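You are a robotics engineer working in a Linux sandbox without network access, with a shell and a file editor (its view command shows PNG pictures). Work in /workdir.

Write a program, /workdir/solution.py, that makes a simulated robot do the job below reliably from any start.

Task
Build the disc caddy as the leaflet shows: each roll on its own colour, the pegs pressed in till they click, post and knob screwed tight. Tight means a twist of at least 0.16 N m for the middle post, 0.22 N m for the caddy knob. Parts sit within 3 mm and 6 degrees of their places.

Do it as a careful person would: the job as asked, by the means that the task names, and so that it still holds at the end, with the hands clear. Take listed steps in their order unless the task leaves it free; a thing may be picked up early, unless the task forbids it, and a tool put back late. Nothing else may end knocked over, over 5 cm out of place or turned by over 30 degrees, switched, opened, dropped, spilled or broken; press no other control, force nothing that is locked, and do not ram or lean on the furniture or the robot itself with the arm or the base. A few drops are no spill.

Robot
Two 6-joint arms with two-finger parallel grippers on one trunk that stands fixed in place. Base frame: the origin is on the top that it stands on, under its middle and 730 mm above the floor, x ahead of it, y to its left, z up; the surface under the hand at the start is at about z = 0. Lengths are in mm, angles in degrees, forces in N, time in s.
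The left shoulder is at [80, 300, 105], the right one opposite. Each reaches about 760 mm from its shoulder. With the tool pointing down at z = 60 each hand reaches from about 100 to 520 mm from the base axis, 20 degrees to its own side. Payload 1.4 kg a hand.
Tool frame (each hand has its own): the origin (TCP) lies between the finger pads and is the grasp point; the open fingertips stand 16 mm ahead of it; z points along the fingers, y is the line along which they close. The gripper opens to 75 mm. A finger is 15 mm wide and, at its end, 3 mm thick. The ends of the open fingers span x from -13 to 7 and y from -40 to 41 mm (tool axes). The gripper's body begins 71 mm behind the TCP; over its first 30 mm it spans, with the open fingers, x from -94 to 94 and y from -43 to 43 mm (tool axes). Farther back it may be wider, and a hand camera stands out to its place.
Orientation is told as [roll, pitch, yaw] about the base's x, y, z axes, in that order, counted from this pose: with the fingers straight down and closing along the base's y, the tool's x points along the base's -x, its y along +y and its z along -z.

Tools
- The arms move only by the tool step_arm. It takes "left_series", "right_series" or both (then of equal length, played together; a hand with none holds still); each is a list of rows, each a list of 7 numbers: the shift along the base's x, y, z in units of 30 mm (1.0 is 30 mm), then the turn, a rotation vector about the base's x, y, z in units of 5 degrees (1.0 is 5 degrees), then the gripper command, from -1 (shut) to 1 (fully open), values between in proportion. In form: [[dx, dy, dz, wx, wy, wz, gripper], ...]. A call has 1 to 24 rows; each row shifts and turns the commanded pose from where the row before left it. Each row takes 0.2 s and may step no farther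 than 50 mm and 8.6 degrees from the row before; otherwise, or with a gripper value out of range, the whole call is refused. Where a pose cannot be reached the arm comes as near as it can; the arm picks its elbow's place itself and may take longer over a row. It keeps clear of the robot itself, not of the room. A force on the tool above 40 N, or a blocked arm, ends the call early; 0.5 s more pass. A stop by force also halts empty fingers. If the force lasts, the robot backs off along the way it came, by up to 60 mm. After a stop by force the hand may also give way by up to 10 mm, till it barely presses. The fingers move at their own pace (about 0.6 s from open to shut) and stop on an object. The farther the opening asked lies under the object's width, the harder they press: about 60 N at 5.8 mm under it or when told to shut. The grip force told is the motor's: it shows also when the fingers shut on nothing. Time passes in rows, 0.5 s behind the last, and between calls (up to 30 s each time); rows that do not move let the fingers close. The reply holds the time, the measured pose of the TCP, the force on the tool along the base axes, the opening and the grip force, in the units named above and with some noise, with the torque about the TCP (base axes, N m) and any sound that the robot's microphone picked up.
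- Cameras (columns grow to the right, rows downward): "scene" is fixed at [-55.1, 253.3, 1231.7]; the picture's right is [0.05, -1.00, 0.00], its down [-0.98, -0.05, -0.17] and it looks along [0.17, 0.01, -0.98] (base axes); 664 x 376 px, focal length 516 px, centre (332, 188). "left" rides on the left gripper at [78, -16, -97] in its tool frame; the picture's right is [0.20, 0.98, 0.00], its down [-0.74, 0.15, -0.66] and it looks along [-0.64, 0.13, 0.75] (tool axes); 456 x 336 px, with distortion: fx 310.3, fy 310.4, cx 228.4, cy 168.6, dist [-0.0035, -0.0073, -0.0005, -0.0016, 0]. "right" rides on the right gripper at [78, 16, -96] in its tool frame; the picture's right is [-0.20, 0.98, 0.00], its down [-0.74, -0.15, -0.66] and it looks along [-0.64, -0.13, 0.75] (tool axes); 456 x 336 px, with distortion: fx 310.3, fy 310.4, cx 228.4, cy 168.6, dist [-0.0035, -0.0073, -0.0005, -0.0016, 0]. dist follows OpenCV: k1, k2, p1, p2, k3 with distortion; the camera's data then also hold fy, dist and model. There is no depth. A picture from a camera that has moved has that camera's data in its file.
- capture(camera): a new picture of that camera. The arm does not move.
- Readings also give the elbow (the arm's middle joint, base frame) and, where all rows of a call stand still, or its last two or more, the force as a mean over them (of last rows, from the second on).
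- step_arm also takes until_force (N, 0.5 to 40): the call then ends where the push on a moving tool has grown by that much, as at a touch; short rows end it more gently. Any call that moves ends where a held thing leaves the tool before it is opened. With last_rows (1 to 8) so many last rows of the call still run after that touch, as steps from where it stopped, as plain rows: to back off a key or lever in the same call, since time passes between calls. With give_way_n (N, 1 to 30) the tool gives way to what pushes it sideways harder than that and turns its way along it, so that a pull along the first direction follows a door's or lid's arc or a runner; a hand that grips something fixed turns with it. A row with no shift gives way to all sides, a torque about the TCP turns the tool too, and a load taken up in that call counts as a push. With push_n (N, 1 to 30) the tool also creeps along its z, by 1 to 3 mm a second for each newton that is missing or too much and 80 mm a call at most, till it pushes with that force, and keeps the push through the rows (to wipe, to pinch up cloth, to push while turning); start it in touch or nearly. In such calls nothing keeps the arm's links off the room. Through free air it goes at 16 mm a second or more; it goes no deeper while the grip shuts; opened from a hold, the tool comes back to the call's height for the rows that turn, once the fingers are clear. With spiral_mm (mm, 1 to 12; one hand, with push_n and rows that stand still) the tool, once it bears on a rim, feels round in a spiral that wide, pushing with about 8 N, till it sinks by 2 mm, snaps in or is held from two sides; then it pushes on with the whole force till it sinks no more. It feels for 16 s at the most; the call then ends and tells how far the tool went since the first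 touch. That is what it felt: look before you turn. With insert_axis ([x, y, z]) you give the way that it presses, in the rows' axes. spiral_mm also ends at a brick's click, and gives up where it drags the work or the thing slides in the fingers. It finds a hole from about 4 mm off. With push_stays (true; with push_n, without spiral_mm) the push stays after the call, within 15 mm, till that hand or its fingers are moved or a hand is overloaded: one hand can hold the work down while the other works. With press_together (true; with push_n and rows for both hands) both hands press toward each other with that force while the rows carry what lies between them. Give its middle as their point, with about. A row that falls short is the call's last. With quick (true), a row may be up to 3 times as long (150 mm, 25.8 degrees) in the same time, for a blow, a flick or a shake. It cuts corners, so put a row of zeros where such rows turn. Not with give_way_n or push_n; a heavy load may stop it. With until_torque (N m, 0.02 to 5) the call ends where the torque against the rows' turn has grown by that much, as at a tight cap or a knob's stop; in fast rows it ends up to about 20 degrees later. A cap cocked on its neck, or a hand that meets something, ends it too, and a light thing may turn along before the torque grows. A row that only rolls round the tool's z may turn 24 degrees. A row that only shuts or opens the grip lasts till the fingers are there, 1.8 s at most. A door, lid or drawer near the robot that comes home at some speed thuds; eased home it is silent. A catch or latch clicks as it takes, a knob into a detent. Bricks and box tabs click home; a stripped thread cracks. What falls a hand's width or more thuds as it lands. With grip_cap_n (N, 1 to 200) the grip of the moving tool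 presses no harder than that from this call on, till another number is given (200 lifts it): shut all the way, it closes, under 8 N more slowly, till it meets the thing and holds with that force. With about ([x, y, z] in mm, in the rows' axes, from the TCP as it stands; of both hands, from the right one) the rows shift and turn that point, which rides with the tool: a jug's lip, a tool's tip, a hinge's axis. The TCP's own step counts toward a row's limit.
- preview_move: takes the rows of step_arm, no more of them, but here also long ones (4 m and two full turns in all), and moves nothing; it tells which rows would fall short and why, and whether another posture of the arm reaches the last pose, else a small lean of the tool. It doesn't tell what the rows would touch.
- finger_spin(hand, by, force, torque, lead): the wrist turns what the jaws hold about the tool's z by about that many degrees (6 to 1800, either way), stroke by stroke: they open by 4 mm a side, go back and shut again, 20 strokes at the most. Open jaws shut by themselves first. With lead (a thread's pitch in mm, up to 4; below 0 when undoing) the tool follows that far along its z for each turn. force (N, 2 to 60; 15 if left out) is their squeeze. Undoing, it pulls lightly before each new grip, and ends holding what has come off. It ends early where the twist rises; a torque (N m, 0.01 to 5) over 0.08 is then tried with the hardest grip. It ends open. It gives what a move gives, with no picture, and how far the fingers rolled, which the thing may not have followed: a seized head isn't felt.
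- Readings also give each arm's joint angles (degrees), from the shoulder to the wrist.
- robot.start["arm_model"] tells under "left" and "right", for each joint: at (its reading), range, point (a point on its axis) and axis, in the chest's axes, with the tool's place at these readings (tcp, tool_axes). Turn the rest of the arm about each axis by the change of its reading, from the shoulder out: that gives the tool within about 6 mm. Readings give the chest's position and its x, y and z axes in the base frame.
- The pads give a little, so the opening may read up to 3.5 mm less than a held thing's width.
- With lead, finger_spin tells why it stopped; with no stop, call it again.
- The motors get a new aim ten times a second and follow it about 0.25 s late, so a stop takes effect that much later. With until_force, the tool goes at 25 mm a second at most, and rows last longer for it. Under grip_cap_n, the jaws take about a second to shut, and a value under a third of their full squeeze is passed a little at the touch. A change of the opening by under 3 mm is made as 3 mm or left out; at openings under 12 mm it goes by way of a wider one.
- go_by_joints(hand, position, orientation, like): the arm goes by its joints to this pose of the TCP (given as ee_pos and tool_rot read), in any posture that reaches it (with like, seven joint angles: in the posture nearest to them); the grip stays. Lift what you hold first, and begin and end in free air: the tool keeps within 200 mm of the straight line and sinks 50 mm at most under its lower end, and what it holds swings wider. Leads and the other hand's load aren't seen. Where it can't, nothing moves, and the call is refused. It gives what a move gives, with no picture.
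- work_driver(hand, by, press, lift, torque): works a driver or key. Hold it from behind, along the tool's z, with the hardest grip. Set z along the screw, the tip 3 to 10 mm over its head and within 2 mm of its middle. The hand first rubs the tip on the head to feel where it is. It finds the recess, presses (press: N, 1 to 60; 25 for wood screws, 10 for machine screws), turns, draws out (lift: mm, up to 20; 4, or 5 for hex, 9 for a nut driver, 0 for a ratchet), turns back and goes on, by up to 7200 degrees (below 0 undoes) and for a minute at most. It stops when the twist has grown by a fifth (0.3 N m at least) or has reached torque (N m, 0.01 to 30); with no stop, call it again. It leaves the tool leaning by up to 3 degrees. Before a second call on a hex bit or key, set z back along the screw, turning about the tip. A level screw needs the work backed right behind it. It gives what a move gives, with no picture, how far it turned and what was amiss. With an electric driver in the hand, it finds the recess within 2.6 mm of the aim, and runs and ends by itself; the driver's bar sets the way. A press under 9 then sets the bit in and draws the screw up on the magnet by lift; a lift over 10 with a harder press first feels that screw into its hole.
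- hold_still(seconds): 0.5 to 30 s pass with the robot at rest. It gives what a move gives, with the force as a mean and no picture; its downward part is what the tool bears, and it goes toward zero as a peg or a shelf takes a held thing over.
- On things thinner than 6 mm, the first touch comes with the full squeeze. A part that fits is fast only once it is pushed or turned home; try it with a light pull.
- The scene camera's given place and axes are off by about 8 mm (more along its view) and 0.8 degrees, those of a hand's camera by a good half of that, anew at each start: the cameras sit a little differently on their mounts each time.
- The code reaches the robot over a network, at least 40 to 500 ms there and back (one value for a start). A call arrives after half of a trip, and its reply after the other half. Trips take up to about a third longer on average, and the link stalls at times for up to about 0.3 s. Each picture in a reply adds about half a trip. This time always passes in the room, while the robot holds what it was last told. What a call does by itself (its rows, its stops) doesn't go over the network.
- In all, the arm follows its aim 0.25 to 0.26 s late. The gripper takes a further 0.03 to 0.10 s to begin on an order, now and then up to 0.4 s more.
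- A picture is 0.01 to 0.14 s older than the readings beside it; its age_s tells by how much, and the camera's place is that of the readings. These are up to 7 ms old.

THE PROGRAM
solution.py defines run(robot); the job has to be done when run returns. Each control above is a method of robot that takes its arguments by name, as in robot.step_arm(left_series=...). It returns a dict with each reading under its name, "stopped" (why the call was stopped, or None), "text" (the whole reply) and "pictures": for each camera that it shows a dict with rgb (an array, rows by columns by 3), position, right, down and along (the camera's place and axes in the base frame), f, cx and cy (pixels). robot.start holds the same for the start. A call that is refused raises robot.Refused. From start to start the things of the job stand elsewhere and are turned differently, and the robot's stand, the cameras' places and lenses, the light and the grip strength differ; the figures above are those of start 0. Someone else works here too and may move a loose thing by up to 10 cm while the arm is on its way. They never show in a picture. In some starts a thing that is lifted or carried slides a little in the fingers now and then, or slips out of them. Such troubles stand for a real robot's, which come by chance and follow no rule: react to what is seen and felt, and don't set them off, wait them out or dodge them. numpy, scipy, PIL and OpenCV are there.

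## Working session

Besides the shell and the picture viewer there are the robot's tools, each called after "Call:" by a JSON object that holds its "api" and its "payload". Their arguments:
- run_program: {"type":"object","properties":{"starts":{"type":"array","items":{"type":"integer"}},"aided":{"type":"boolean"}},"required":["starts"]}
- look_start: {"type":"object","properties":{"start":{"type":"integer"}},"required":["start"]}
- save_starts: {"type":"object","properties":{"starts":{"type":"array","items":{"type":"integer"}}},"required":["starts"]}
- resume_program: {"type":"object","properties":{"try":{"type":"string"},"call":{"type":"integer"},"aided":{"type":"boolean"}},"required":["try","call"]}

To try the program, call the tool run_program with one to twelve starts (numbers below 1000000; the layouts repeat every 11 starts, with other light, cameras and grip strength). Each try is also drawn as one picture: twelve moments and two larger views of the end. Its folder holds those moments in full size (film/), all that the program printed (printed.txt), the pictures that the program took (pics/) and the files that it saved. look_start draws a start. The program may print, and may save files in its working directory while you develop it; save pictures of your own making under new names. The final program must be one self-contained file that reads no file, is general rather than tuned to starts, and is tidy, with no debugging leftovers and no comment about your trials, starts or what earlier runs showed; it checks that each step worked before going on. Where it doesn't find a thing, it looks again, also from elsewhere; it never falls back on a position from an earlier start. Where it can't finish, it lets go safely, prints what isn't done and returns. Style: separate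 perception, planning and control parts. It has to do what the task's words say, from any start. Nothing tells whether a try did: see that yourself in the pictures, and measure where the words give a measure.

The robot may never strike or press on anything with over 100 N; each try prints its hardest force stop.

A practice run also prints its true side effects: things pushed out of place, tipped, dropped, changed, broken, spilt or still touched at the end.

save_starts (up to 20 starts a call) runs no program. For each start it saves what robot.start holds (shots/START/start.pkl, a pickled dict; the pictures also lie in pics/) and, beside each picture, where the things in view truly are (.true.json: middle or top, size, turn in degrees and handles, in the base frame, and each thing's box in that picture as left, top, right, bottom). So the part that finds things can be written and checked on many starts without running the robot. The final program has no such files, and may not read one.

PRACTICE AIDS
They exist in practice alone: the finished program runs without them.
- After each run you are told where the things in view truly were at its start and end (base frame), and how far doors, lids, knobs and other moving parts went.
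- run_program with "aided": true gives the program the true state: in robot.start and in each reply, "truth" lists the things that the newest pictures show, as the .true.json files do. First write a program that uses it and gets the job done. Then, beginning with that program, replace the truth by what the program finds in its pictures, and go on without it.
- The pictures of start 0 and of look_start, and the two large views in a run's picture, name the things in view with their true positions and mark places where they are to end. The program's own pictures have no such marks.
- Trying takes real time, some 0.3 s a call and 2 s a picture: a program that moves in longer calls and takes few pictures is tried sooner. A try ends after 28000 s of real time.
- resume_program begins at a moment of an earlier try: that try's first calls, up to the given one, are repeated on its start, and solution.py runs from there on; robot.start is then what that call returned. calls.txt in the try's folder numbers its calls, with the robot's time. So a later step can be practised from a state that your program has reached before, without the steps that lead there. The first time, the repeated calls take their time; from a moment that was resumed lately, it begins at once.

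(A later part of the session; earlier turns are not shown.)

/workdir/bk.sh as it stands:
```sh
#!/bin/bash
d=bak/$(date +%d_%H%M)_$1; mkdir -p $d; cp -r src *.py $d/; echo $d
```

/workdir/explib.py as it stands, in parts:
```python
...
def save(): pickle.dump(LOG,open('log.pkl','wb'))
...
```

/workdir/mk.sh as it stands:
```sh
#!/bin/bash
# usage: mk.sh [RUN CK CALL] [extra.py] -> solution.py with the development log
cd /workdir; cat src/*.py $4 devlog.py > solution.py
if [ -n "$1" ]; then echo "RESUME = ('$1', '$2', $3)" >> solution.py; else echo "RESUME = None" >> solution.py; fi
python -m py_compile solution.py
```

```bash
cd /workdir && cat src/20_vision.py src/25_search.py
```

```text
# ======================================================================================
# Perception: pictures, and fitting the outlines of known shapes to them
# ======================================================================================

FAINT_EDGE = 4.0
EDGE_BIAS = 0.25
NEAREST = 75.0


def sample(image, pixels):
    """Bilinear look-up of an image at an array of (column, row) pairs."""
    flat = np.asarray(pixels, np.float32).reshape(-1, 2)
    count = len(flat)
    grid = np.pad(flat, ((0, -count % 512 + 512 * (count == 0)), (0, 0))).reshape(-1, 512, 2)
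    values = cv2.remap(image, grid, None, cv2.INTER_LINEAR, borderMode=cv2.BORDER_REPLICATE)
    return values.reshape(-1, *image.shape[2:])[:count].reshape(np.shape(pixels)[:-1] + image.shape[2:])


def told_camera_pose(picture):
    u, _, vt = np.linalg.svd(np.array([picture["right"], picture["down"], picture["along"]]).T)
    return pose_of(picture["position"], u @ vt)


class View:
    """A picture with its camera's lens and pose, and a mask of the pixels that the hand hides."""

    def __init__(self, picture, pose=None):
        self.rgb = np.asarray(picture["rgb"], np.float32)
        self.pose = told_camera_pose(picture) if pose is None else pose
        self.focal = np.array([picture["f"], picture.get("fy", picture["f"])], float)
        self.centre = np.array([picture["cx"], picture["cy"]], float)
        self.distortion = np.asarray(picture.get("dist", np.zeros(5)), float)
        self.hidden = np.zeros(self.rgb.shape[:2], np.uint8)
        self.angles, self.cast = None, np.zeros(3)

    @property
    def eye(self):
        return self.pose[:3, 3]

    def without(self, things):
        """The same picture, with some things masked."""
        view = copy.copy(self)
        view.hidden = self.hidden.copy()
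        view.hide(carry(thing.pose, piece.points) for thing in things for piece in thing.shape.pieces)
        return view

    def seen_from(self, pose):
        """The same picture, with another pose of its camera and nothing masked."""
        view = copy.copy(self)
        view.pose, view.hidden = pose, np.zeros_like(self.hidden)
        return view

    def tone_image(self):
        logs = np.log(cv2.GaussianBlur(self.rgb, (0, 0), 0.8) + 6)
        return logs @ np.array([[1 / 3, 1, 0.5], [1 / 3, -1, 0.5], [1 / 3, 0, -1]], np.float32)

    def tones(self, pixels):
        """Log brightness, red over green, and yellow over blue, without the camera's cast."""
        return sample(self.tone_image, pixels) - self.cast

    def hide(self, solids):
        """Mask convex sets of points, such as the pieces of the hand."""
        mask = np.zeros_like(self.hidden)
        for points in solids:
            pixels = self.project(points[self.local(points)[:, 2] > 5])
            if len(pixels) >= 3:
                cv2.fillConvexPoly(mask, cv2.convexHull(np.round(pixels).astype(np.int32)), 1)
        self.hidden |= cv2.dilate(mask, np.ones((7, 7), np.uint8))

    def local(self, points):
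        return (points - self.eye) @ self.pose[:3, :3]

    def project(self, points):
        local = self.local(points)
        depth = np.maximum(local[..., 2], 1.0)
        x, y = np.clip(local[..., 0] / depth, -20, 20), np.clip(local[..., 1] / depth, -20, 20)
        k1, k2, p1, p2, k3 = self.distortion
        r2 = np.minimum(x * x + y * y, 1.5)
        k = 1 + r2 * (k1 + r2 * (k2 + r2 * k3))
        bent = np.stack([x * k + 2 * p1 * x * y + p2 * (r2 + 2 * x * x),
                         y * k + 2 * p2 * x * y + p1 * (r2 + 2 * y * y)], -1)
        return bent * self.focal + self.centre

    def shows(self, pixels, border=3):
        """Which pixels lie in the picture and are not hidden by the hand."""
        rows, columns = self.hidden.shape
        u, v = pixels[..., 0], pixels[..., 1]
        inside = (u >= border) & (u < columns - border) & (v >= border) & (v < rows - border)
        free = self.hidden[np.clip(v, 0, rows - 1).astype(int), np.clip(u, 0, columns - 1).astype(int)] == 0
        return inside & free

    def pixel_rates(self, points, normals):
        """By how many pixels each point moves along its normal for a millimetre along each axis."""
        local = self.local(points)
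        scaled = normals * self.focal / local[:, 2:]
        along = -(scaled * local[:, :2]).sum(1) / local[:, 2]
        return np.c_[scaled, along] @ self.pose[:3, :3].T


def outline(view, shape, pose, others=(), spacing=3.0):
    """The visible points of a shape's outlines: place, pixel, outward normal, expected contrast."""
    found = []
    for piece in shape.pieces:
        world = carry(pose, piece.points)
        ahead = view.local(world)[:, 2] > 8
        if ahead.sum() < 3:
            continue
        own, pixels = piece.points[ahead], view.project(world[ahead])
        ring = cv2.convexHull(pixels.astype(np.float32), returnPoints=False).ravel()
        ring = np.r_[ring, ring[0]]
        edges = np.diff(pixels[ring], axis=0)
        run = np.r_[0, np.cumsum(np.linalg.norm(edges, axis=1) + 1e-9)]
        count = int(np.clip(run[-1] / spacing, 8, 400))
        stops = (np.arange(count) + 0.5) * run[-1] / count
        k = np.searchsorted(run, stops) - 1
        share = ((stops - run[k]) / (run[k + 1] - run[k]))[:, None]
        points = own[ring[k]] * (1 - share) + own[ring[k + 1]] * share
        keep = (points[:, 2] >= piece.span[0]) & (points[:, 2] <= piece.span[1])
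        normals = unit(edges[k][:, ::-1] * [1, -1])
        found.append(np.c_[points, normals, np.tile(piece.contrast, (count, 1))][keep])
    table = np.vstack(found) if found else np.zeros((0, 8))
    points = carry(pose, table[:, :3])
    pixels = view.project(points)
    keep = view.shows(pixels) & (view.local(points)[:, 2] > NEAREST)
    keep[keep] = ~shape.blocks(pose, points[keep], view.eye, -0.4)
    for other in others:
        keep[keep] = ~other.shape.blocks(other.pose, points[keep], view.eye, 1.5)
    return Outline(points[keep], pixels[keep], table[keep, 3:5], table[keep, 5:8])


@dataclass
class Outline:
    points: np.ndarray
    pixels: np.ndarray
    normals: np.ndarray
    contrast: np.ndarray


def edge_strength(steps, contrast):
    """The size of colour steps along the expected contrast, or in any colour where none is expected."""
    contrast = contrast.reshape(len(contrast), *[1] * (steps.ndim - 2), 3)
    return np.where(contrast.any(-1), (steps * contrast).sum(-1), np.linalg.norm(steps, axis=-1))


def nearest_edges(view, line, reach):
    """For each outline point, the distance in pixels to the picture's edge, and that edge's strength."""
    offsets = np.arange(-reach - 1.5, reach + 1.51, 0.5)
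    across = line.pixels[:, None] + line.normals[:, None] * offsets[:, None]
    along = (line.normals[:, ::-1] * [1, -1])[:, None]
    profile = sum(sample(view.rgb, across + k * along) for k in (-1.5, -0.5, 0.5, 1.5)) / 4
    steps = (profile[:, 4:] - profile[:, :-4] + profile[:, 3:-1] - profile[:, 1:-3]) / 2
    strength, offsets = edge_strength(steps, line.contrast), offsets[2:-2]
    before, middle, after = strength[:, :-2], strength[:, 1:-1], strength[:, 2:]
    peaks = np.where((middle >= before) & (middle >= after) & (middle > 0), middle, 0)
    best = np.argmax(peaks * np.exp(-0.7 * (offsets[1:-1] / reach) ** 2), axis=1)
    pick = np.arange(len(best)), best
    bend = np.minimum(before[pick] - 2 * middle[pick] + after[pick], -1e-6)
    return offsets[1:-1][best] + 0.25 * (before[pick] - after[pick]) / bend, peaks[pick]


@dataclass
class Fit:
    """A fitted pose, and the share and the number of outline points that agree with the picture."""
    pose: np.ndarray
    support: float
    count: int


def best_fit(fits):
    return max(fits, key=lambda fit: fit.count * fit.support)


def fit_pose(view, shape, pose, spread, others=(), reaches=(6, 4, 3, 2, 2), frame=None, start=None):
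    """Fit a shape's pose to the picture's edges.

    spread is the doubt about pose, along and about the axes of frame (or the vertical through its origin)."""
    frame = pose_of(pose[:3, 3]) if frame is None else frame
    basis = np.kron(np.eye(2), frame[:3, :3].T)
    basis[:3, 3:] = frame[:3, :3].T @ np.radians(np.cross(np.eye(3), frame[:3, 3] - pose[:3, 3])).T
    prior = np.diag(np.r_[np.zeros(6), EDGE_BIAS ** -2])
    prior[:6, :6] = basis.T @ np.diag(np.asarray(spread, float) ** -2.0) @ basis
    fit = Fit(pose if start is None else start, 0.0, 0)
    for reach in reaches:
        line = outline(view, shape, fit.pose, others)
        if len(line.points) < 8:
            return Fit(pose, 0.0, 0)
        gap, strength = nearest_edges(view, line, reach)
        rates = view.pixel_rates(line.points, line.normals)
        rates = np.c_[rates, np.radians(np.cross(line.points - fit.pose[:3, 3], rates)), np.ones(len(gap))]
        trust = np.clip((strength - FAINT_EDGE / 2) / (3 * FAINT_EDGE), 0, 1)
        drift, step = np.r_[difference(fit.pose, pose), 0], np.zeros(7)
        for tolerance in (reach / 2, reach / 3, reach / 4, reach / 4):
            weight = trust / (1 + ((gap - rates @ step) / tolerance) ** 2)
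            step = np.linalg.solve(rates.T @ (rates * weight[:, None]) + prior, rates.T @ (weight * gap) - prior @ drift)
        agrees = (abs(gap - rates @ step) < 1.0) & (strength > FAINT_EDGE)
        fit = Fit(nudged(fit.pose, step[:6]), float(agrees.mean()), int(agrees.sum()))
    return fit


@dataclass
class Piece:
    """A convex set of points whose outline shows as an edge, between the heights of span."""
    points: np.ndarray
    contrast: tuple = (0.0, 0.0, 0.0)
    span: tuple = (-np.inf, np.inf)


def turned_piece(profile, centre=(0, 0), **keywords):
    """A body of revolution from (radius, height) pairs."""
    count = int(12 * math.sqrt(max(radius for radius, _ in profile)))
    angles = np.arange(count) * 2 * np.pi / count
    rings = [np.c_[centre[0] + r * np.cos(angles), centre[1] + r * np.sin(angles), np.full(count, z)]
             for r, z in profile]
    return Piece(np.vstack(rings), **keywords)


@dataclass
class Shape:
    """Outline pieces, and cylinders (x, y, radius, bottom, top) for the solid: opaque ones and open or clear ones."""
    pieces: list
    cylinders: list = field(default_factory=list)
    see_through: list = field(default_factory=list)

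    @property
    def bulk(self):
        return np.array(self.cylinders + self.see_through, float)

    def joined(self, members):
        """This shape with others that are fixed to it, given as (shape, place of its foot)."""
        pieces, cylinders = list(self.pieces), list(self.cylinders)
        for shape, place in members:
            x, y, z = place
            pieces += [Piece(piece.points + place, piece.contrast, np.add(piece.span, z)) for piece in shape.pieces]
            cylinders += [np.add(cylinder, (x, y, 0, z, z)) for cylinder in shape.cylinders]
        return Shape(pieces, cylinders, self.see_through)

    def blocks(self, pose, points, eye, grow):
        """Which points this shape hides from the eye."""
        back = inverse(pose)
        start = carry(back, points)
        ray = carry(back, eye) - start
        rise = np.where(abs(ray[:, 2]) < 1e-6, 1e-6, ray[:, 2])
        flat = np.maximum((ray[:, :2] ** 2).sum(1), 1e-9)
        hidden = np.zeros(len(points), bool)
        for x, y, radius, bottom, top in self.cylinders:
            ends = (np.array([[bottom + 0.3], [top + min(grow, 0.5)]]) - start[:, 2]) / rise
            first, last = np.maximum(ends.min(0), 0), np.minimum(ends.max(0), 1)
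            offset = start[:, :2] - [x, y]
            nearest = np.clip(-(offset * ray[:, :2]).sum(1) / flat, first, last)
            distance = np.linalg.norm(offset + nearest[:, None] * ray[:, :2], axis=1)
            hidden |= (last > first) & (distance < radius + grow)
        return hidden


# ======================================================================================
# Perception: searching the table
# ======================================================================================

@dataclass
class Probe:
    """Pairs of points on the two sides of a thing's outline, and the tone expected on the inner side.

    Its x axis points to the camera, unless the thing's own heading is searched for."""
    inside: np.ndarray
    outside: np.ndarray
    tones: np.ndarray

    @staticmethod
    def of(pairs):
        return Probe(*(np.array(column, float) for column in zip(*pairs)))

    def lifted(self, height):
        return Probe(self.inside + height * UP, self.outside + height * UP, self.tones)

    def thinned(self, stride):
        return Probe(self.inside[::stride], self.outside[::stride], self.tones[::stride])


def side_pairs(radius, heights, tone, gap):
    front = math.sqrt(radius ** 2 - (radius - gap) ** 2)
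    return [((front, side * (radius - gap), z), (0, side * (radius + gap), z), tone)
            for z in heights for side in (-1, 1)]


def rim_pairs(radius, height, angles, tone, gap, centre=(0, 0, 0)):
    middle = np.add(centre, height * UP)
    return [(middle + polar(radius - gap, a), middle + polar(radius + gap, a), tone) for a in angles]


def seam_pairs(radius, inner, outer, tone):
    """Pairs above each other on the side of a cylinder that faces the camera."""
    return [(polar(radius, a) + inner * UP, polar(radius, a) + outer * UP, tone) for a in (-40, 0, 40)]


def table_spots(low, high, step):
    xs, ys = np.arange(low[0], high[0], step), np.arange(low[1], high[1], step)
    return np.stack(np.meshgrid(xs, ys, indexing="ij"), -1).reshape(-1, 2).astype(np.float32)


def probe_scores(views, probe, spots, headings=None):
    """How well a probe fits at each spot, from 0 to 1, over the views that show the spot."""
    spread = np.array([0.5, 0.1, 0.1]) + np.outer(abs(probe.tones[:, 2]), [0, 0.02, 0.2])
    total, weight = np.zeros(len(spots)), np.full(len(spots), 0.25)
    for view in views:
        feet = np.c_[spots, np.full(len(spots), probe.inside[:, 2].mean())]
        pixels, depth = view.project(feet), view.local(feet)[:, 2]
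        near = np.flatnonzero((depth > 40) & (abs(pixels - view.centre) < view.centre + 40).all(1))
        towards = view.eye[:2] - spots[near]
        angles = np.arctan2(towards[:, 1], towards[:, 0]) if headings is None else np.radians(headings[near])
        cos, sin = np.cos(angles)[:, None], np.sin(angles)[:, None]
        inner, outer = (view.project(np.stack([spots[near, :1] + cos * x - sin * y,
                                               spots[near, 1:] + sin * x + cos * y, z + 0 * cos], -1))
                        for x, y, z in (probe.inside.T, probe.outside.T))
        seen = view.shows(inner) & view.shows(outer)
        inner, outer = view.tones(inner), view.tones(outer)
        likeness = np.exp(-0.5 * (((inner - probe.tones) / spread) ** 2).sum(-1))
        step = 1 - np.exp(-(((inner - outer) / [0.2, 0.1, 0.12]) ** 2).sum(-1))
        sharpness = np.clip(view.focal[0] / depth[near], 0, 1) ** 2 if len(views) > 1 else 1.0
        total[near] += sharpness * (likeness * step * seen).mean(1)
        weight[near] += sharpness * seen.mean(1)
    return total / weight


def sifted_scores(views, probe, spots, share=0.05):
    """probe_scores for the spots that look best at a first glance, and 0 for the others."""
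    glance = probe_scores(views, probe.thinned(5), spots)
    best = np.argsort(-glance)[:max(int(share * len(spots)), 300)]
    scores = np.zeros(len(spots))
    scores[best] = probe_scores(views, probe, spots[best])
    return scores


def peaks(scores, spots, apart, count):
    """The indices of the best spots that lie apart."""
    scores, found = scores.copy(), []
    while len(found) < count and scores.max() > 0:
        found.append(int(scores.argmax()))
        scores[np.linalg.norm(spots - spots[found[-1]], axis=1) < apart] = 0
    return found
```

```bash
cd /workdir && grep -n -B8 -A6 "held thing left" runs/028_start0/notes.txt | cut -c1-220; for f in runs/04[2456]*/notes.txt runs/03[15]*/notes.txt; do grep -H -A14 "  ! .*held thing left" $f | grep -E "held thing|search|heard" | cut -c1-260; done
```

```text
223-[352 p80 t662]   ! step_arm ['heard: thud, thud']
224-[353 p81 t662] locate peg [6.71 2.71 0.34] 0.16 13 0.12
225-[353 p81 t662] TROUBLE the peg is not where it was
226-[365 p84 t683] rack [ 96.25 586.25   0.  ] -86.0 0.270928293466568
227-[365 p84 t683] grip merits peg [32.87 31.23 31.22 31.5 ]
228-[368 p85 t689] rack [ 2.47  7.02  0.84  0.15 -0.13 -3.2 ] 0.47 133
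229-[368 p85 t689] TROUBLE the rack is not where it was
230-[379 p88 t704] rack [148.75 538.75   0.  ] 2.0 0.22846785187721252
231:[381 p88 t712]   ! step_arm ['heard: thud', 'stopped in row 23 (left hand): the held thing left the tool; the commanded pose is now the measured one']
232:[381 p88 t712] TROUBLE stopped on the way: stopped in row 23 (left hand): the held thing left the tool; the commanded pose is now the measured one
233-[392 p91 t728] rack [ 98.75 636.25   0.  ] -90.00000000000001 0.4087979793548584
234-[392 p91 t728] grip merits peg [32.87 31.23 31.22 31.5 ]
235-[395 p92 t736] rack [-0.08  0.54  3.48  0.67  0.56  0.22] 0.88 402
236-[398 p93 t740] locate peg [ 2.41 -0.29 -0.05] 0.29 17 0.38
237-[398 p93 t740] TROUBLE the peg is not where it was
238-[403 p93 t751] real 637.318943977356 cpu 70.884636508
runs/042_start28/notes.txt:[184 p37 t379]   ! step_arm ['stopped in row 1 (left hand): the held thing left the tool; the commanded pose is now the measured one']
runs/042_start28/notes.txt-[184 p37 t379] TROUBLE stopped on the way: stopped in row 1 (left hand): the held thing left the tool; the commanded pose is now the measured one
runs/042_start28/notes.txt-[195 p40 t396] search pink roll [(276.0, 38.0, 0.65), (284.0, 8.0, 0.17)]
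runs/042_start28/notes.txt:[232 p49 t464]   ! step_arm ['stopped in row 5 (left hand): the held thing left the tool; the commanded pose is now the measured one']
runs/042_start28/notes.txt-[232 p49 t464] TROUBLE stopped on the way: stopped in row 5 (left hand): the held thing left the tool; the commanded pose is now the measured one
runs/042_start28/notes.txt-[245 p52 t484] search yellow roll [(265.0, 151.0, 0.72), (252.0, 178.0, 0.26)]
runs/044_start45/notes.txt:[755 p121 t913]   ! step_arm ['stopped in row 4 (left hand): the held thing left the tool; the commanded pose is now the measured one']
runs/044_start45/notes.txt-[755 p121 t913] TROUBLE stopped on the way: stopped in row 4 (left hand): the held thing left the tool; the commanded pose is now the measured one
runs/044_start45/notes.txt-[765 p124 t926] search collar [(395.0, -19.0, 0.52), (380.0, -164.0, 0.09)]
runs/044_start46/notes.txt:[324 p56 t547]   ! step_arm ['stopped in row 3 (left hand): the held thing left the tool; the commanded pose is now the measured one']
runs/044_start46/notes.txt:[325 p56 t548]   ! step_arm ['stopped in row 1 (left hand): the held thing left the tool; the commanded pose is now the measured one']
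runs/044_start46/notes.txt-[326 p57 t548] held search white roll [-3.82 -3.34 11.4   0.61 -1.48 -0.  ] 0.58 160
runs/044_start46/notes.txt-[342 p61 t579] search white roll [(121.0, 218.0, 0.49), (131.0, 178.0, 0.17)]
runs/045_start55/notes.txt:[380 p49 t502]   ! step_arm ['stopped in row 5 (left hand): the held thing left the tool; the commanded pose is now the measured one']
runs/045_start55/notes.txt-[380 p49 t502] TROUBLE stopped on the way: stopped in row 5 (left hand): the held thing left the tool; the commanded pose is now the measured one
runs/045_start55/notes.txt-[394 p52 t524] search white roll [(169.0, 239.0, 0.76), (142.0, 227.0, 0.15)]
runs/046_start62/notes.txt:[320 p57 t460]   ! step_arm ['heard: thud', 'stopped in row 6 (left hand): the held thing left the tool; the commanded pose is now the measured one']
runs/046_start62/notes.txt-[320 p57 t460] TROUBLE stopped on the way: stopped in row 6 (left hand): the held thing left the tool; the commanded pose is now the measured one
runs/046_start62/notes.txt-[332 p60 t481] search white roll [(80.0, 124.0, 0.67), (60.0, 102.0, 0.13)]
runs/046_start62/notes.txt:[357 p63 t503]   ! step_arm ['heard: thud', 'stopped in row 6 (left hand): the held thing left the tool; the commanded pose is now the measured one']
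runs/046_start62/notes.txt-[357 p63 t503] TROUBLE stopped on the way: stopped in row 6 (left hand): the held thing left the tool; the commanded pose is now the measured one
runs/046_start62/notes.txt-[368 p66 t520] search white roll [(179.0, 149.0, 0.65), (174.0, 119.0, 0.18)]
runs/031_start10/notes.txt:[260 p51 t494]   ! step_arm ['stopped in row 5 (left hand): the held thing left the tool; the commanded pose is now the measured one']
runs/031_start10/notes.txt-[260 p51 t494] TROUBLE stopped on the way: stopped in row 5 (left hand): the held thing left the tool; the commanded pose is now the measured one
runs/031_start10/notes.txt-[269 p54 t507] search green roll [(187.0, -1.0, 0.63), (165.0, 22.0, 0.12)]
runs/031_start2/notes.txt:[69 p21 t124]   ! step_arm ['stopped in row 3 (left hand): the held thing left the tool; the commanded pose is now the measured one']
runs/031_start2/notes.txt-[69 p21 t124] TROUBLE stopped on the way: stopped in row 3 (left hand): the held thing left the tool; the commanded pose is now the measured one
runs/031_start2/notes.txt-[79 p24 t135] search post [(284.0, 80.0, 0.24), (277.0, -52.0, 0.18)]
runs/031_start2/notes.txt-[103 p34 t176] search post [(90.0, 520.0, 0.28), (250.0, 260.0, 0.25)]
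runs/031_start2/notes.txt-[138 p50 t225] search post [(295.0, 245.0, 0.25), (222.0, -340.0, 0.25)]
runs/031_start2/notes.txt-[140 p50 t231]   ! step_arm ['heard: thud']
runs/031_start2/notes.txt-[147 p53 t241] search post [(194.0, 415.0, 0.24), (176.0, 377.0, 0.21)]
runs/031_start2/notes.txt-[170 p63 t281] search post [(178.0, 372.0, 0.24), (180.0, 342.0, 0.21)]
runs/031_start2/notes.txt-[189 p71 t306] search post [(222.0, -350.0, 0.24), (298.0, 245.0, 0.21)]
runs/031_start2/notes.txt-[197 p74 t321] search post [(196.0, 417.0, 0.25), (176.0, 375.0, 0.2)]
runs/031_start7/notes.txt:[535 p114 t967]   ! step_arm ['stopped in row 5 (left hand): the held thing left the tool; the commanded pose is now the measured one']
runs/031_start7/notes.txt-[535 p114 t967] TROUBLE stopped on the way: stopped in row 5 (left hand): the held thing left the tool; the commanded pose is now the measured one
runs/031_start7/notes.txt-[544 p117 t980] search lid [(396.0, 523.0, 0.73), (393.0, 641.0, 0.19)]
runs/035_start13/notes.txt:[212 p43 t468]   ! step_arm ['stopped in row 4 (left hand): the held thing left the tool; the commanded pose is now the measured one']
runs/035_start13/notes.txt-[212 p43 t468] TROUBLE stopped on the way: stopped in row 4 (left hand): the held thing left the tool; the commanded pose is now the measured one
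runs/035_start13/notes.txt-[225 p46 t492] search yellow roll [(190.0, 178.0, 0.73), (150.0, 188.0, 0.21)]
runs/035_start14/notes.txt:[187 p37 t331]   ! step_arm ['stopped in row 6 (left hand): the held thing left the tool; the commanded pose is now the measured one']
runs/035_start14/notes.txt-[187 p37 t331] TROUBLE stopped on the way: stopped in row 6 (left hand): the held thing left the tool; the commanded pose is now the measured one
runs/035_start14/notes.txt-[199 p40 t347] search pink roll [(322.0, 12.0, 0.6), (292.0, 17.0, 0.16)]
```

```bash
cd /workdir && ls runs/031_start2 runs/031_start2/film; sed -n 55,82p runs/031_start2/notes.txt | cut -c1-200
```

```text
runs/031_start2:
calls.txt
film
film.png
log.pkl
notes.txt
pics
printed.txt
solution.py

runs/031_start2/film:
00_0s.png
01_30s.png
02_61s.png
03_80s.png
04_120s.png
05_155s.png
06_196s.png
07_246s.png
08_304s.png
09_358s.png
10_448s.png
11_551s.png
```

View /workdir/runs/031_start2/film.png

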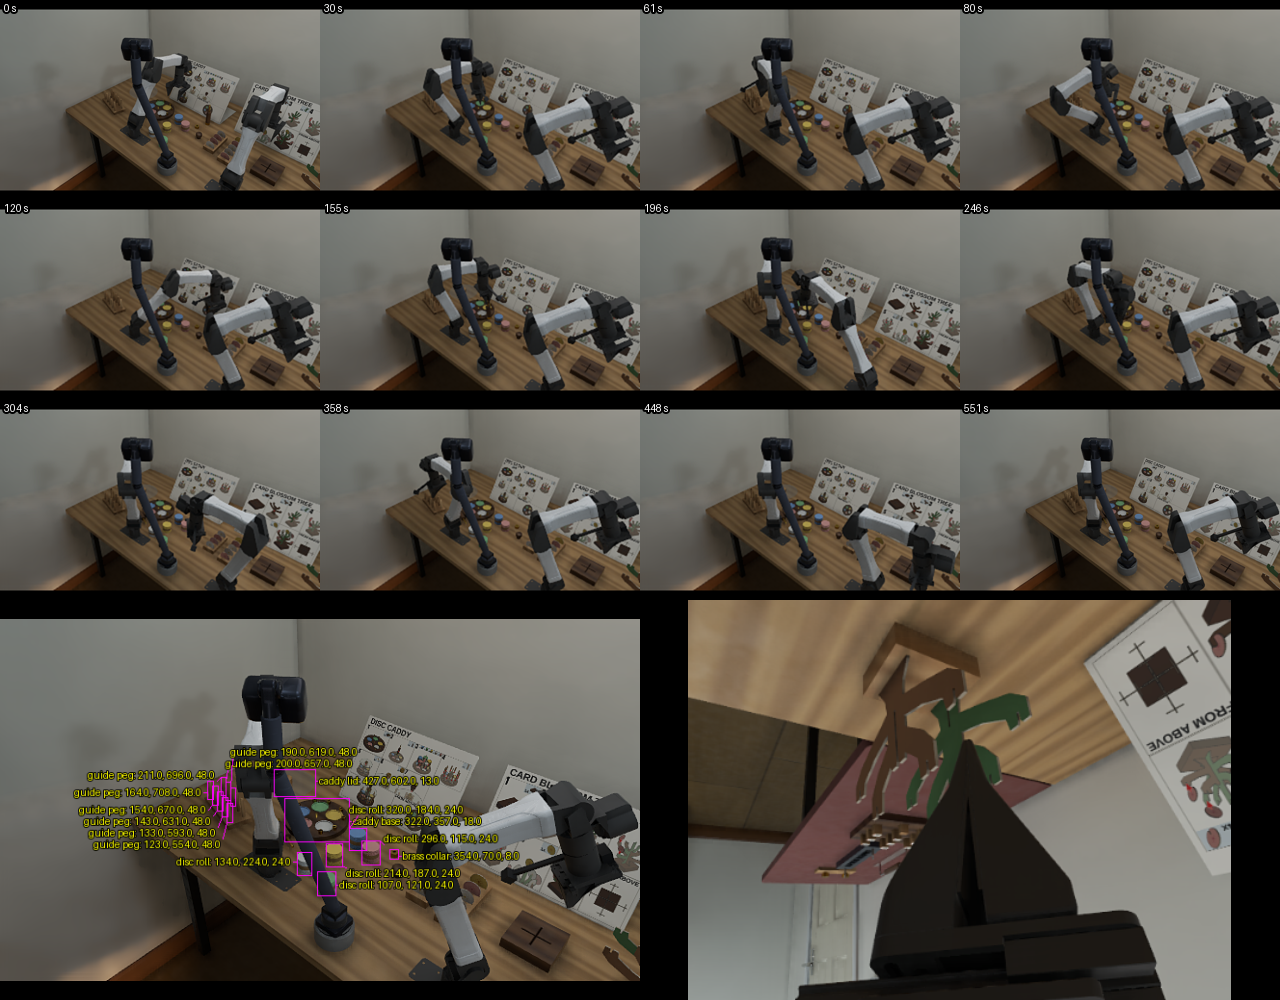

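```bash
cd /workdir && grep -n -E "=====|opening|left the tool|thud|leant" runs/031_start2/notes.txt | head; ls runs/031_start2/pics | sed -n 20,30p; python - <<'P'
from PIL import Image
import glob
fs=sorted(glob.glob('runs/031_start2/film/*.png'))
ims=[Image.open(f) for f in (fs[3],fs[4],fs[5],fs[6])]
print(ims[0].size)
W,H=ims[0].size
o=Image.new('RGB',(1280,900))
for k,i in enumerate(ims):
    o.paste(i.crop((W*0.38,H*0.25,W*0.82,H*0.8)).resize((640,450)),(k%2*640,k//2*450))
o.save('tmp/a.png')
P
```

```text
14:[56 p18 t86] ===== post
22:[67 p21 t122] opening 26.9 58.5 held [ 9.7   0.22 86.26]
25:[69 p21 t124]   ! step_arm ['stopped in row 3 (left hand): the held thing left the tool; the commanded pose is now the measured one']
26:[69 p21 t124] TROUBLE stopped on the way: stopped in row 3 (left hand): the held thing left the tool; the commanded pose is now the measured one
33:[140 p50 t231]   ! step_arm ['heard: thud']
031_left.png
035_left.json
035_left.png
037_left.json
037_left.png
041_left.json
041_left.png
048_left.json
048_left.png
051_left.json
051_left.png
(640, 400)
```

View /workdir/tmp/a.png

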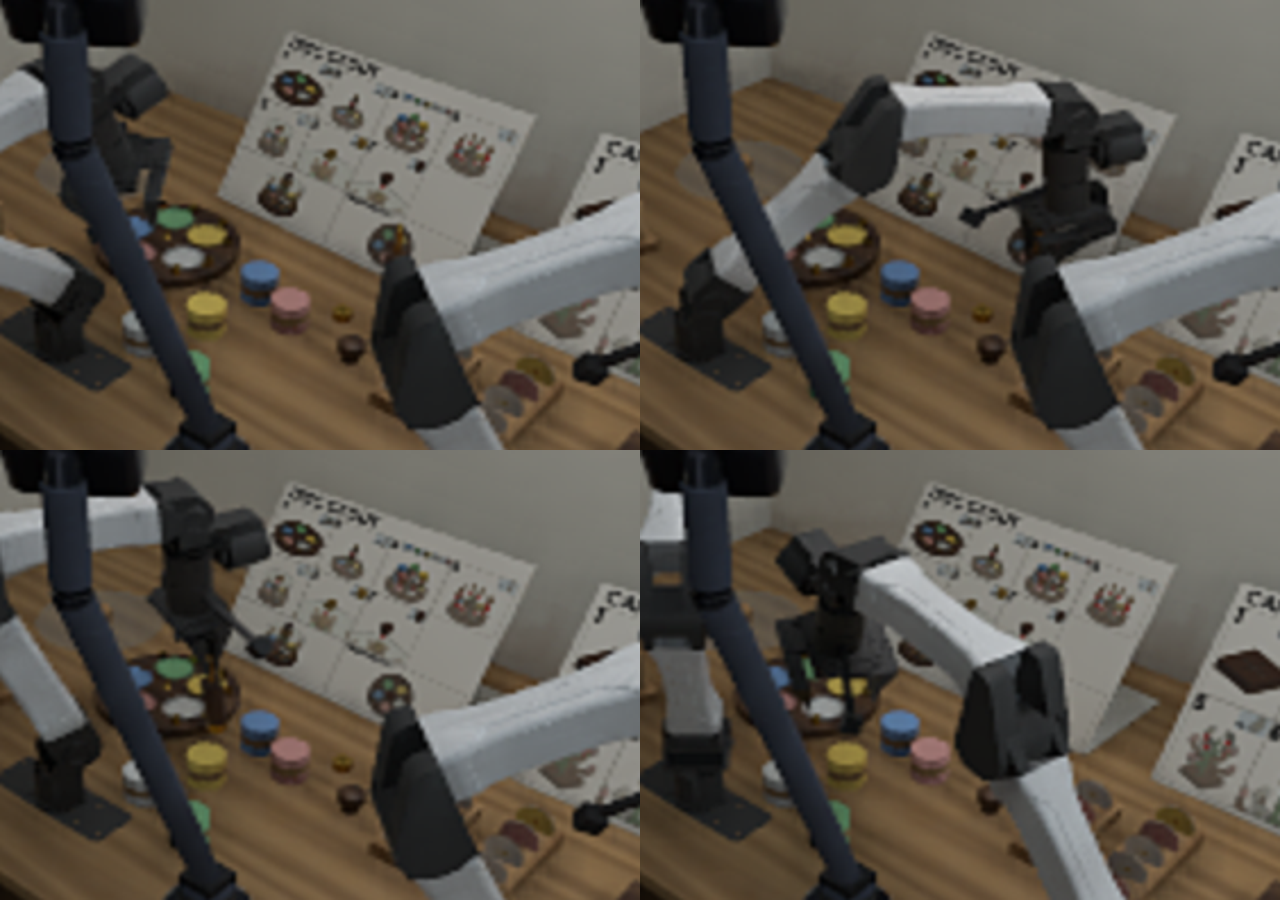

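```bash
cd /workdir && ./bk.sh w10a; ./mk.sh 046_start66 15 805; tail -1 solution.py; grep -n "805" runs/046_start66/calls.txt | head -3
```

```text
bak/29_1106_w10a
RESUME = ('046_start66', '15', 805)
805:805 983.1 s step_arm
```

Call:
{"api": "resume_program", "payload": {"try": "046_start66", "call": 805}}

```text
start 66: the program ran to its end; ended at 1427 s after 248 calls; force stops 0; side effects: none; picture: runs/047_start66/film.png
truly, at the start (base frame, mm): caddy base middle [283.0, 427.0, 18.0], turned -92.0 degrees; disc roll middle [227.0, 147.0, 24.0], turned 96.0 degrees; disc roll middle [172.0, 244.0, 24.0], turned 96.0 degrees; disc roll middle [243.0, 248.0, 24.0], turned 85.0 degrees; disc roll middle [114.0, 126.0, 24.0], turned 86.0 degrees; disc roll middle [351.0, 251.0, 24.0], turned 100.0 degrees; caddy lid middle [321.0, 715.0, 13.0], turned 97.0 degrees; brass collar middle [365.0, 179.0, 8.0], turned 81.0 degrees; guide peg middle [72.0, 715.0, 48.0], turned 90.0 degrees; guide peg middle [72.0, 675.0, 48.0], turned 90.0 degrees; guide peg middle [72.0, 635.0, 48.0], turned 90.0 degrees; guide peg middle [72.0, 595.0, 48.0], turned 90.0 degrees; guide peg middle [72.0, 555.0, 48.0], turned 90.0 degrees; guide peg middle [120.0, 715.0, 48.0], turned 90.0 degrees; guide peg middle [120.0, 675.0, 48.0], turned 90.0 degrees; guide peg middle [120.0, 635.0, 48.0], turned 90.0 degrees
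truly, at the end (base frame, mm): caddy base middle [283.0, 427.0, 18.0], turned -92.0 degrees; disc roll middle [226.0, 429.0, 46.0], turned 125.0 degrees; disc roll middle [263.0, 372.0, 46.0], turned 104.0 degrees; disc roll middle [328.0, 390.0, 46.0], turned 105.0 degrees; disc roll middle [331.0, 458.0, 46.0], turned 154.0 degrees; disc roll middle [267.0, 482.0, 46.0], turned 177.0 degrees; caddy lid middle [282.0, 427.0, 127.0], turned 69.0 degrees; brass collar middle [283.0, 427.0, 148.0], turned 134.0 degrees; guide peg middle [335.0, 355.0, 64.0], turned -77.0 degrees; guide peg middle [231.0, 356.0, 64.0], turned 15.0 degrees; guide peg middle [276.0, 339.0, 64.0], turned 10.0 degrees; guide peg middle [199.0, 455.0, 64.0], turned 50.0 degrees; guide peg middle [340.0, 494.0, 64.0], turned 27.0 degrees; guide peg middle [367.0, 454.0, 64.0], turned -60.0 degrees; guide peg middle [365.0, 393.0, 64.0], turned 16.0 degrees; guide peg middle [197.0, 406.0, 64.0], turned 66.0 degrees
The caddy is built.
```

```bash
cd /workdir && head -60 runs/047_start66/notes.txt | grep -E "down|press|rim|===|aligned" | cut -c1-150; ./mk.sh
```

```text
[805 p0 t0] ===== peg
[830 p5 t1015] aligned 0.9 [-0.56  0.07 15.55]
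[831 p5 t1017] down 3 [-0.26  0.28  7.68] [2.  2.1 6.1]
[833 p5 t1019] press [ 0.5   0.5  -1.1  -0.09 -0.04  0.  ] [-1.3 -1.2  8.4] False
[834 p5 t1020] press [ 0.6   0.5  -1.6  -0.09 -0.04  0.  ] [ 0.2  1.  14.2] False
[834 p5 t1020] pressed [ 0.07 -0.85  6.59] None
[834 p5 t1020] rim [ 0.07 -0.85  6.59]
[841 p6 t1026] aligned 1.1 [-0.32  0.04 14.33]
[842 p6 t1028] down 3 [0.65 0.41 6.34] [0.7 0.3 1.5]
[844 p6 t1030] press [ 1.    0.4  -4.3  -0.05 -0.13  0.  ] [-1.  -0.8  6. ] False
[845 p6 t1031] press [ 1.5   0.3  -5.8  -0.15 -0.17  0.11] [ 0.3  1.3 11.5] False
[845 p6 t1031] pressed [ 1.8  -0.48  0.64] None
[847 p6 t1034] press [ 0.9   1.   -6.6  -0.32 -0.02  0.11] [-0.5  0.4 16.4] True
[847 p6 t1034] pressed [ 1.72 -0.37 -4.77] True
[849 p6 t1036] ===== lid
```

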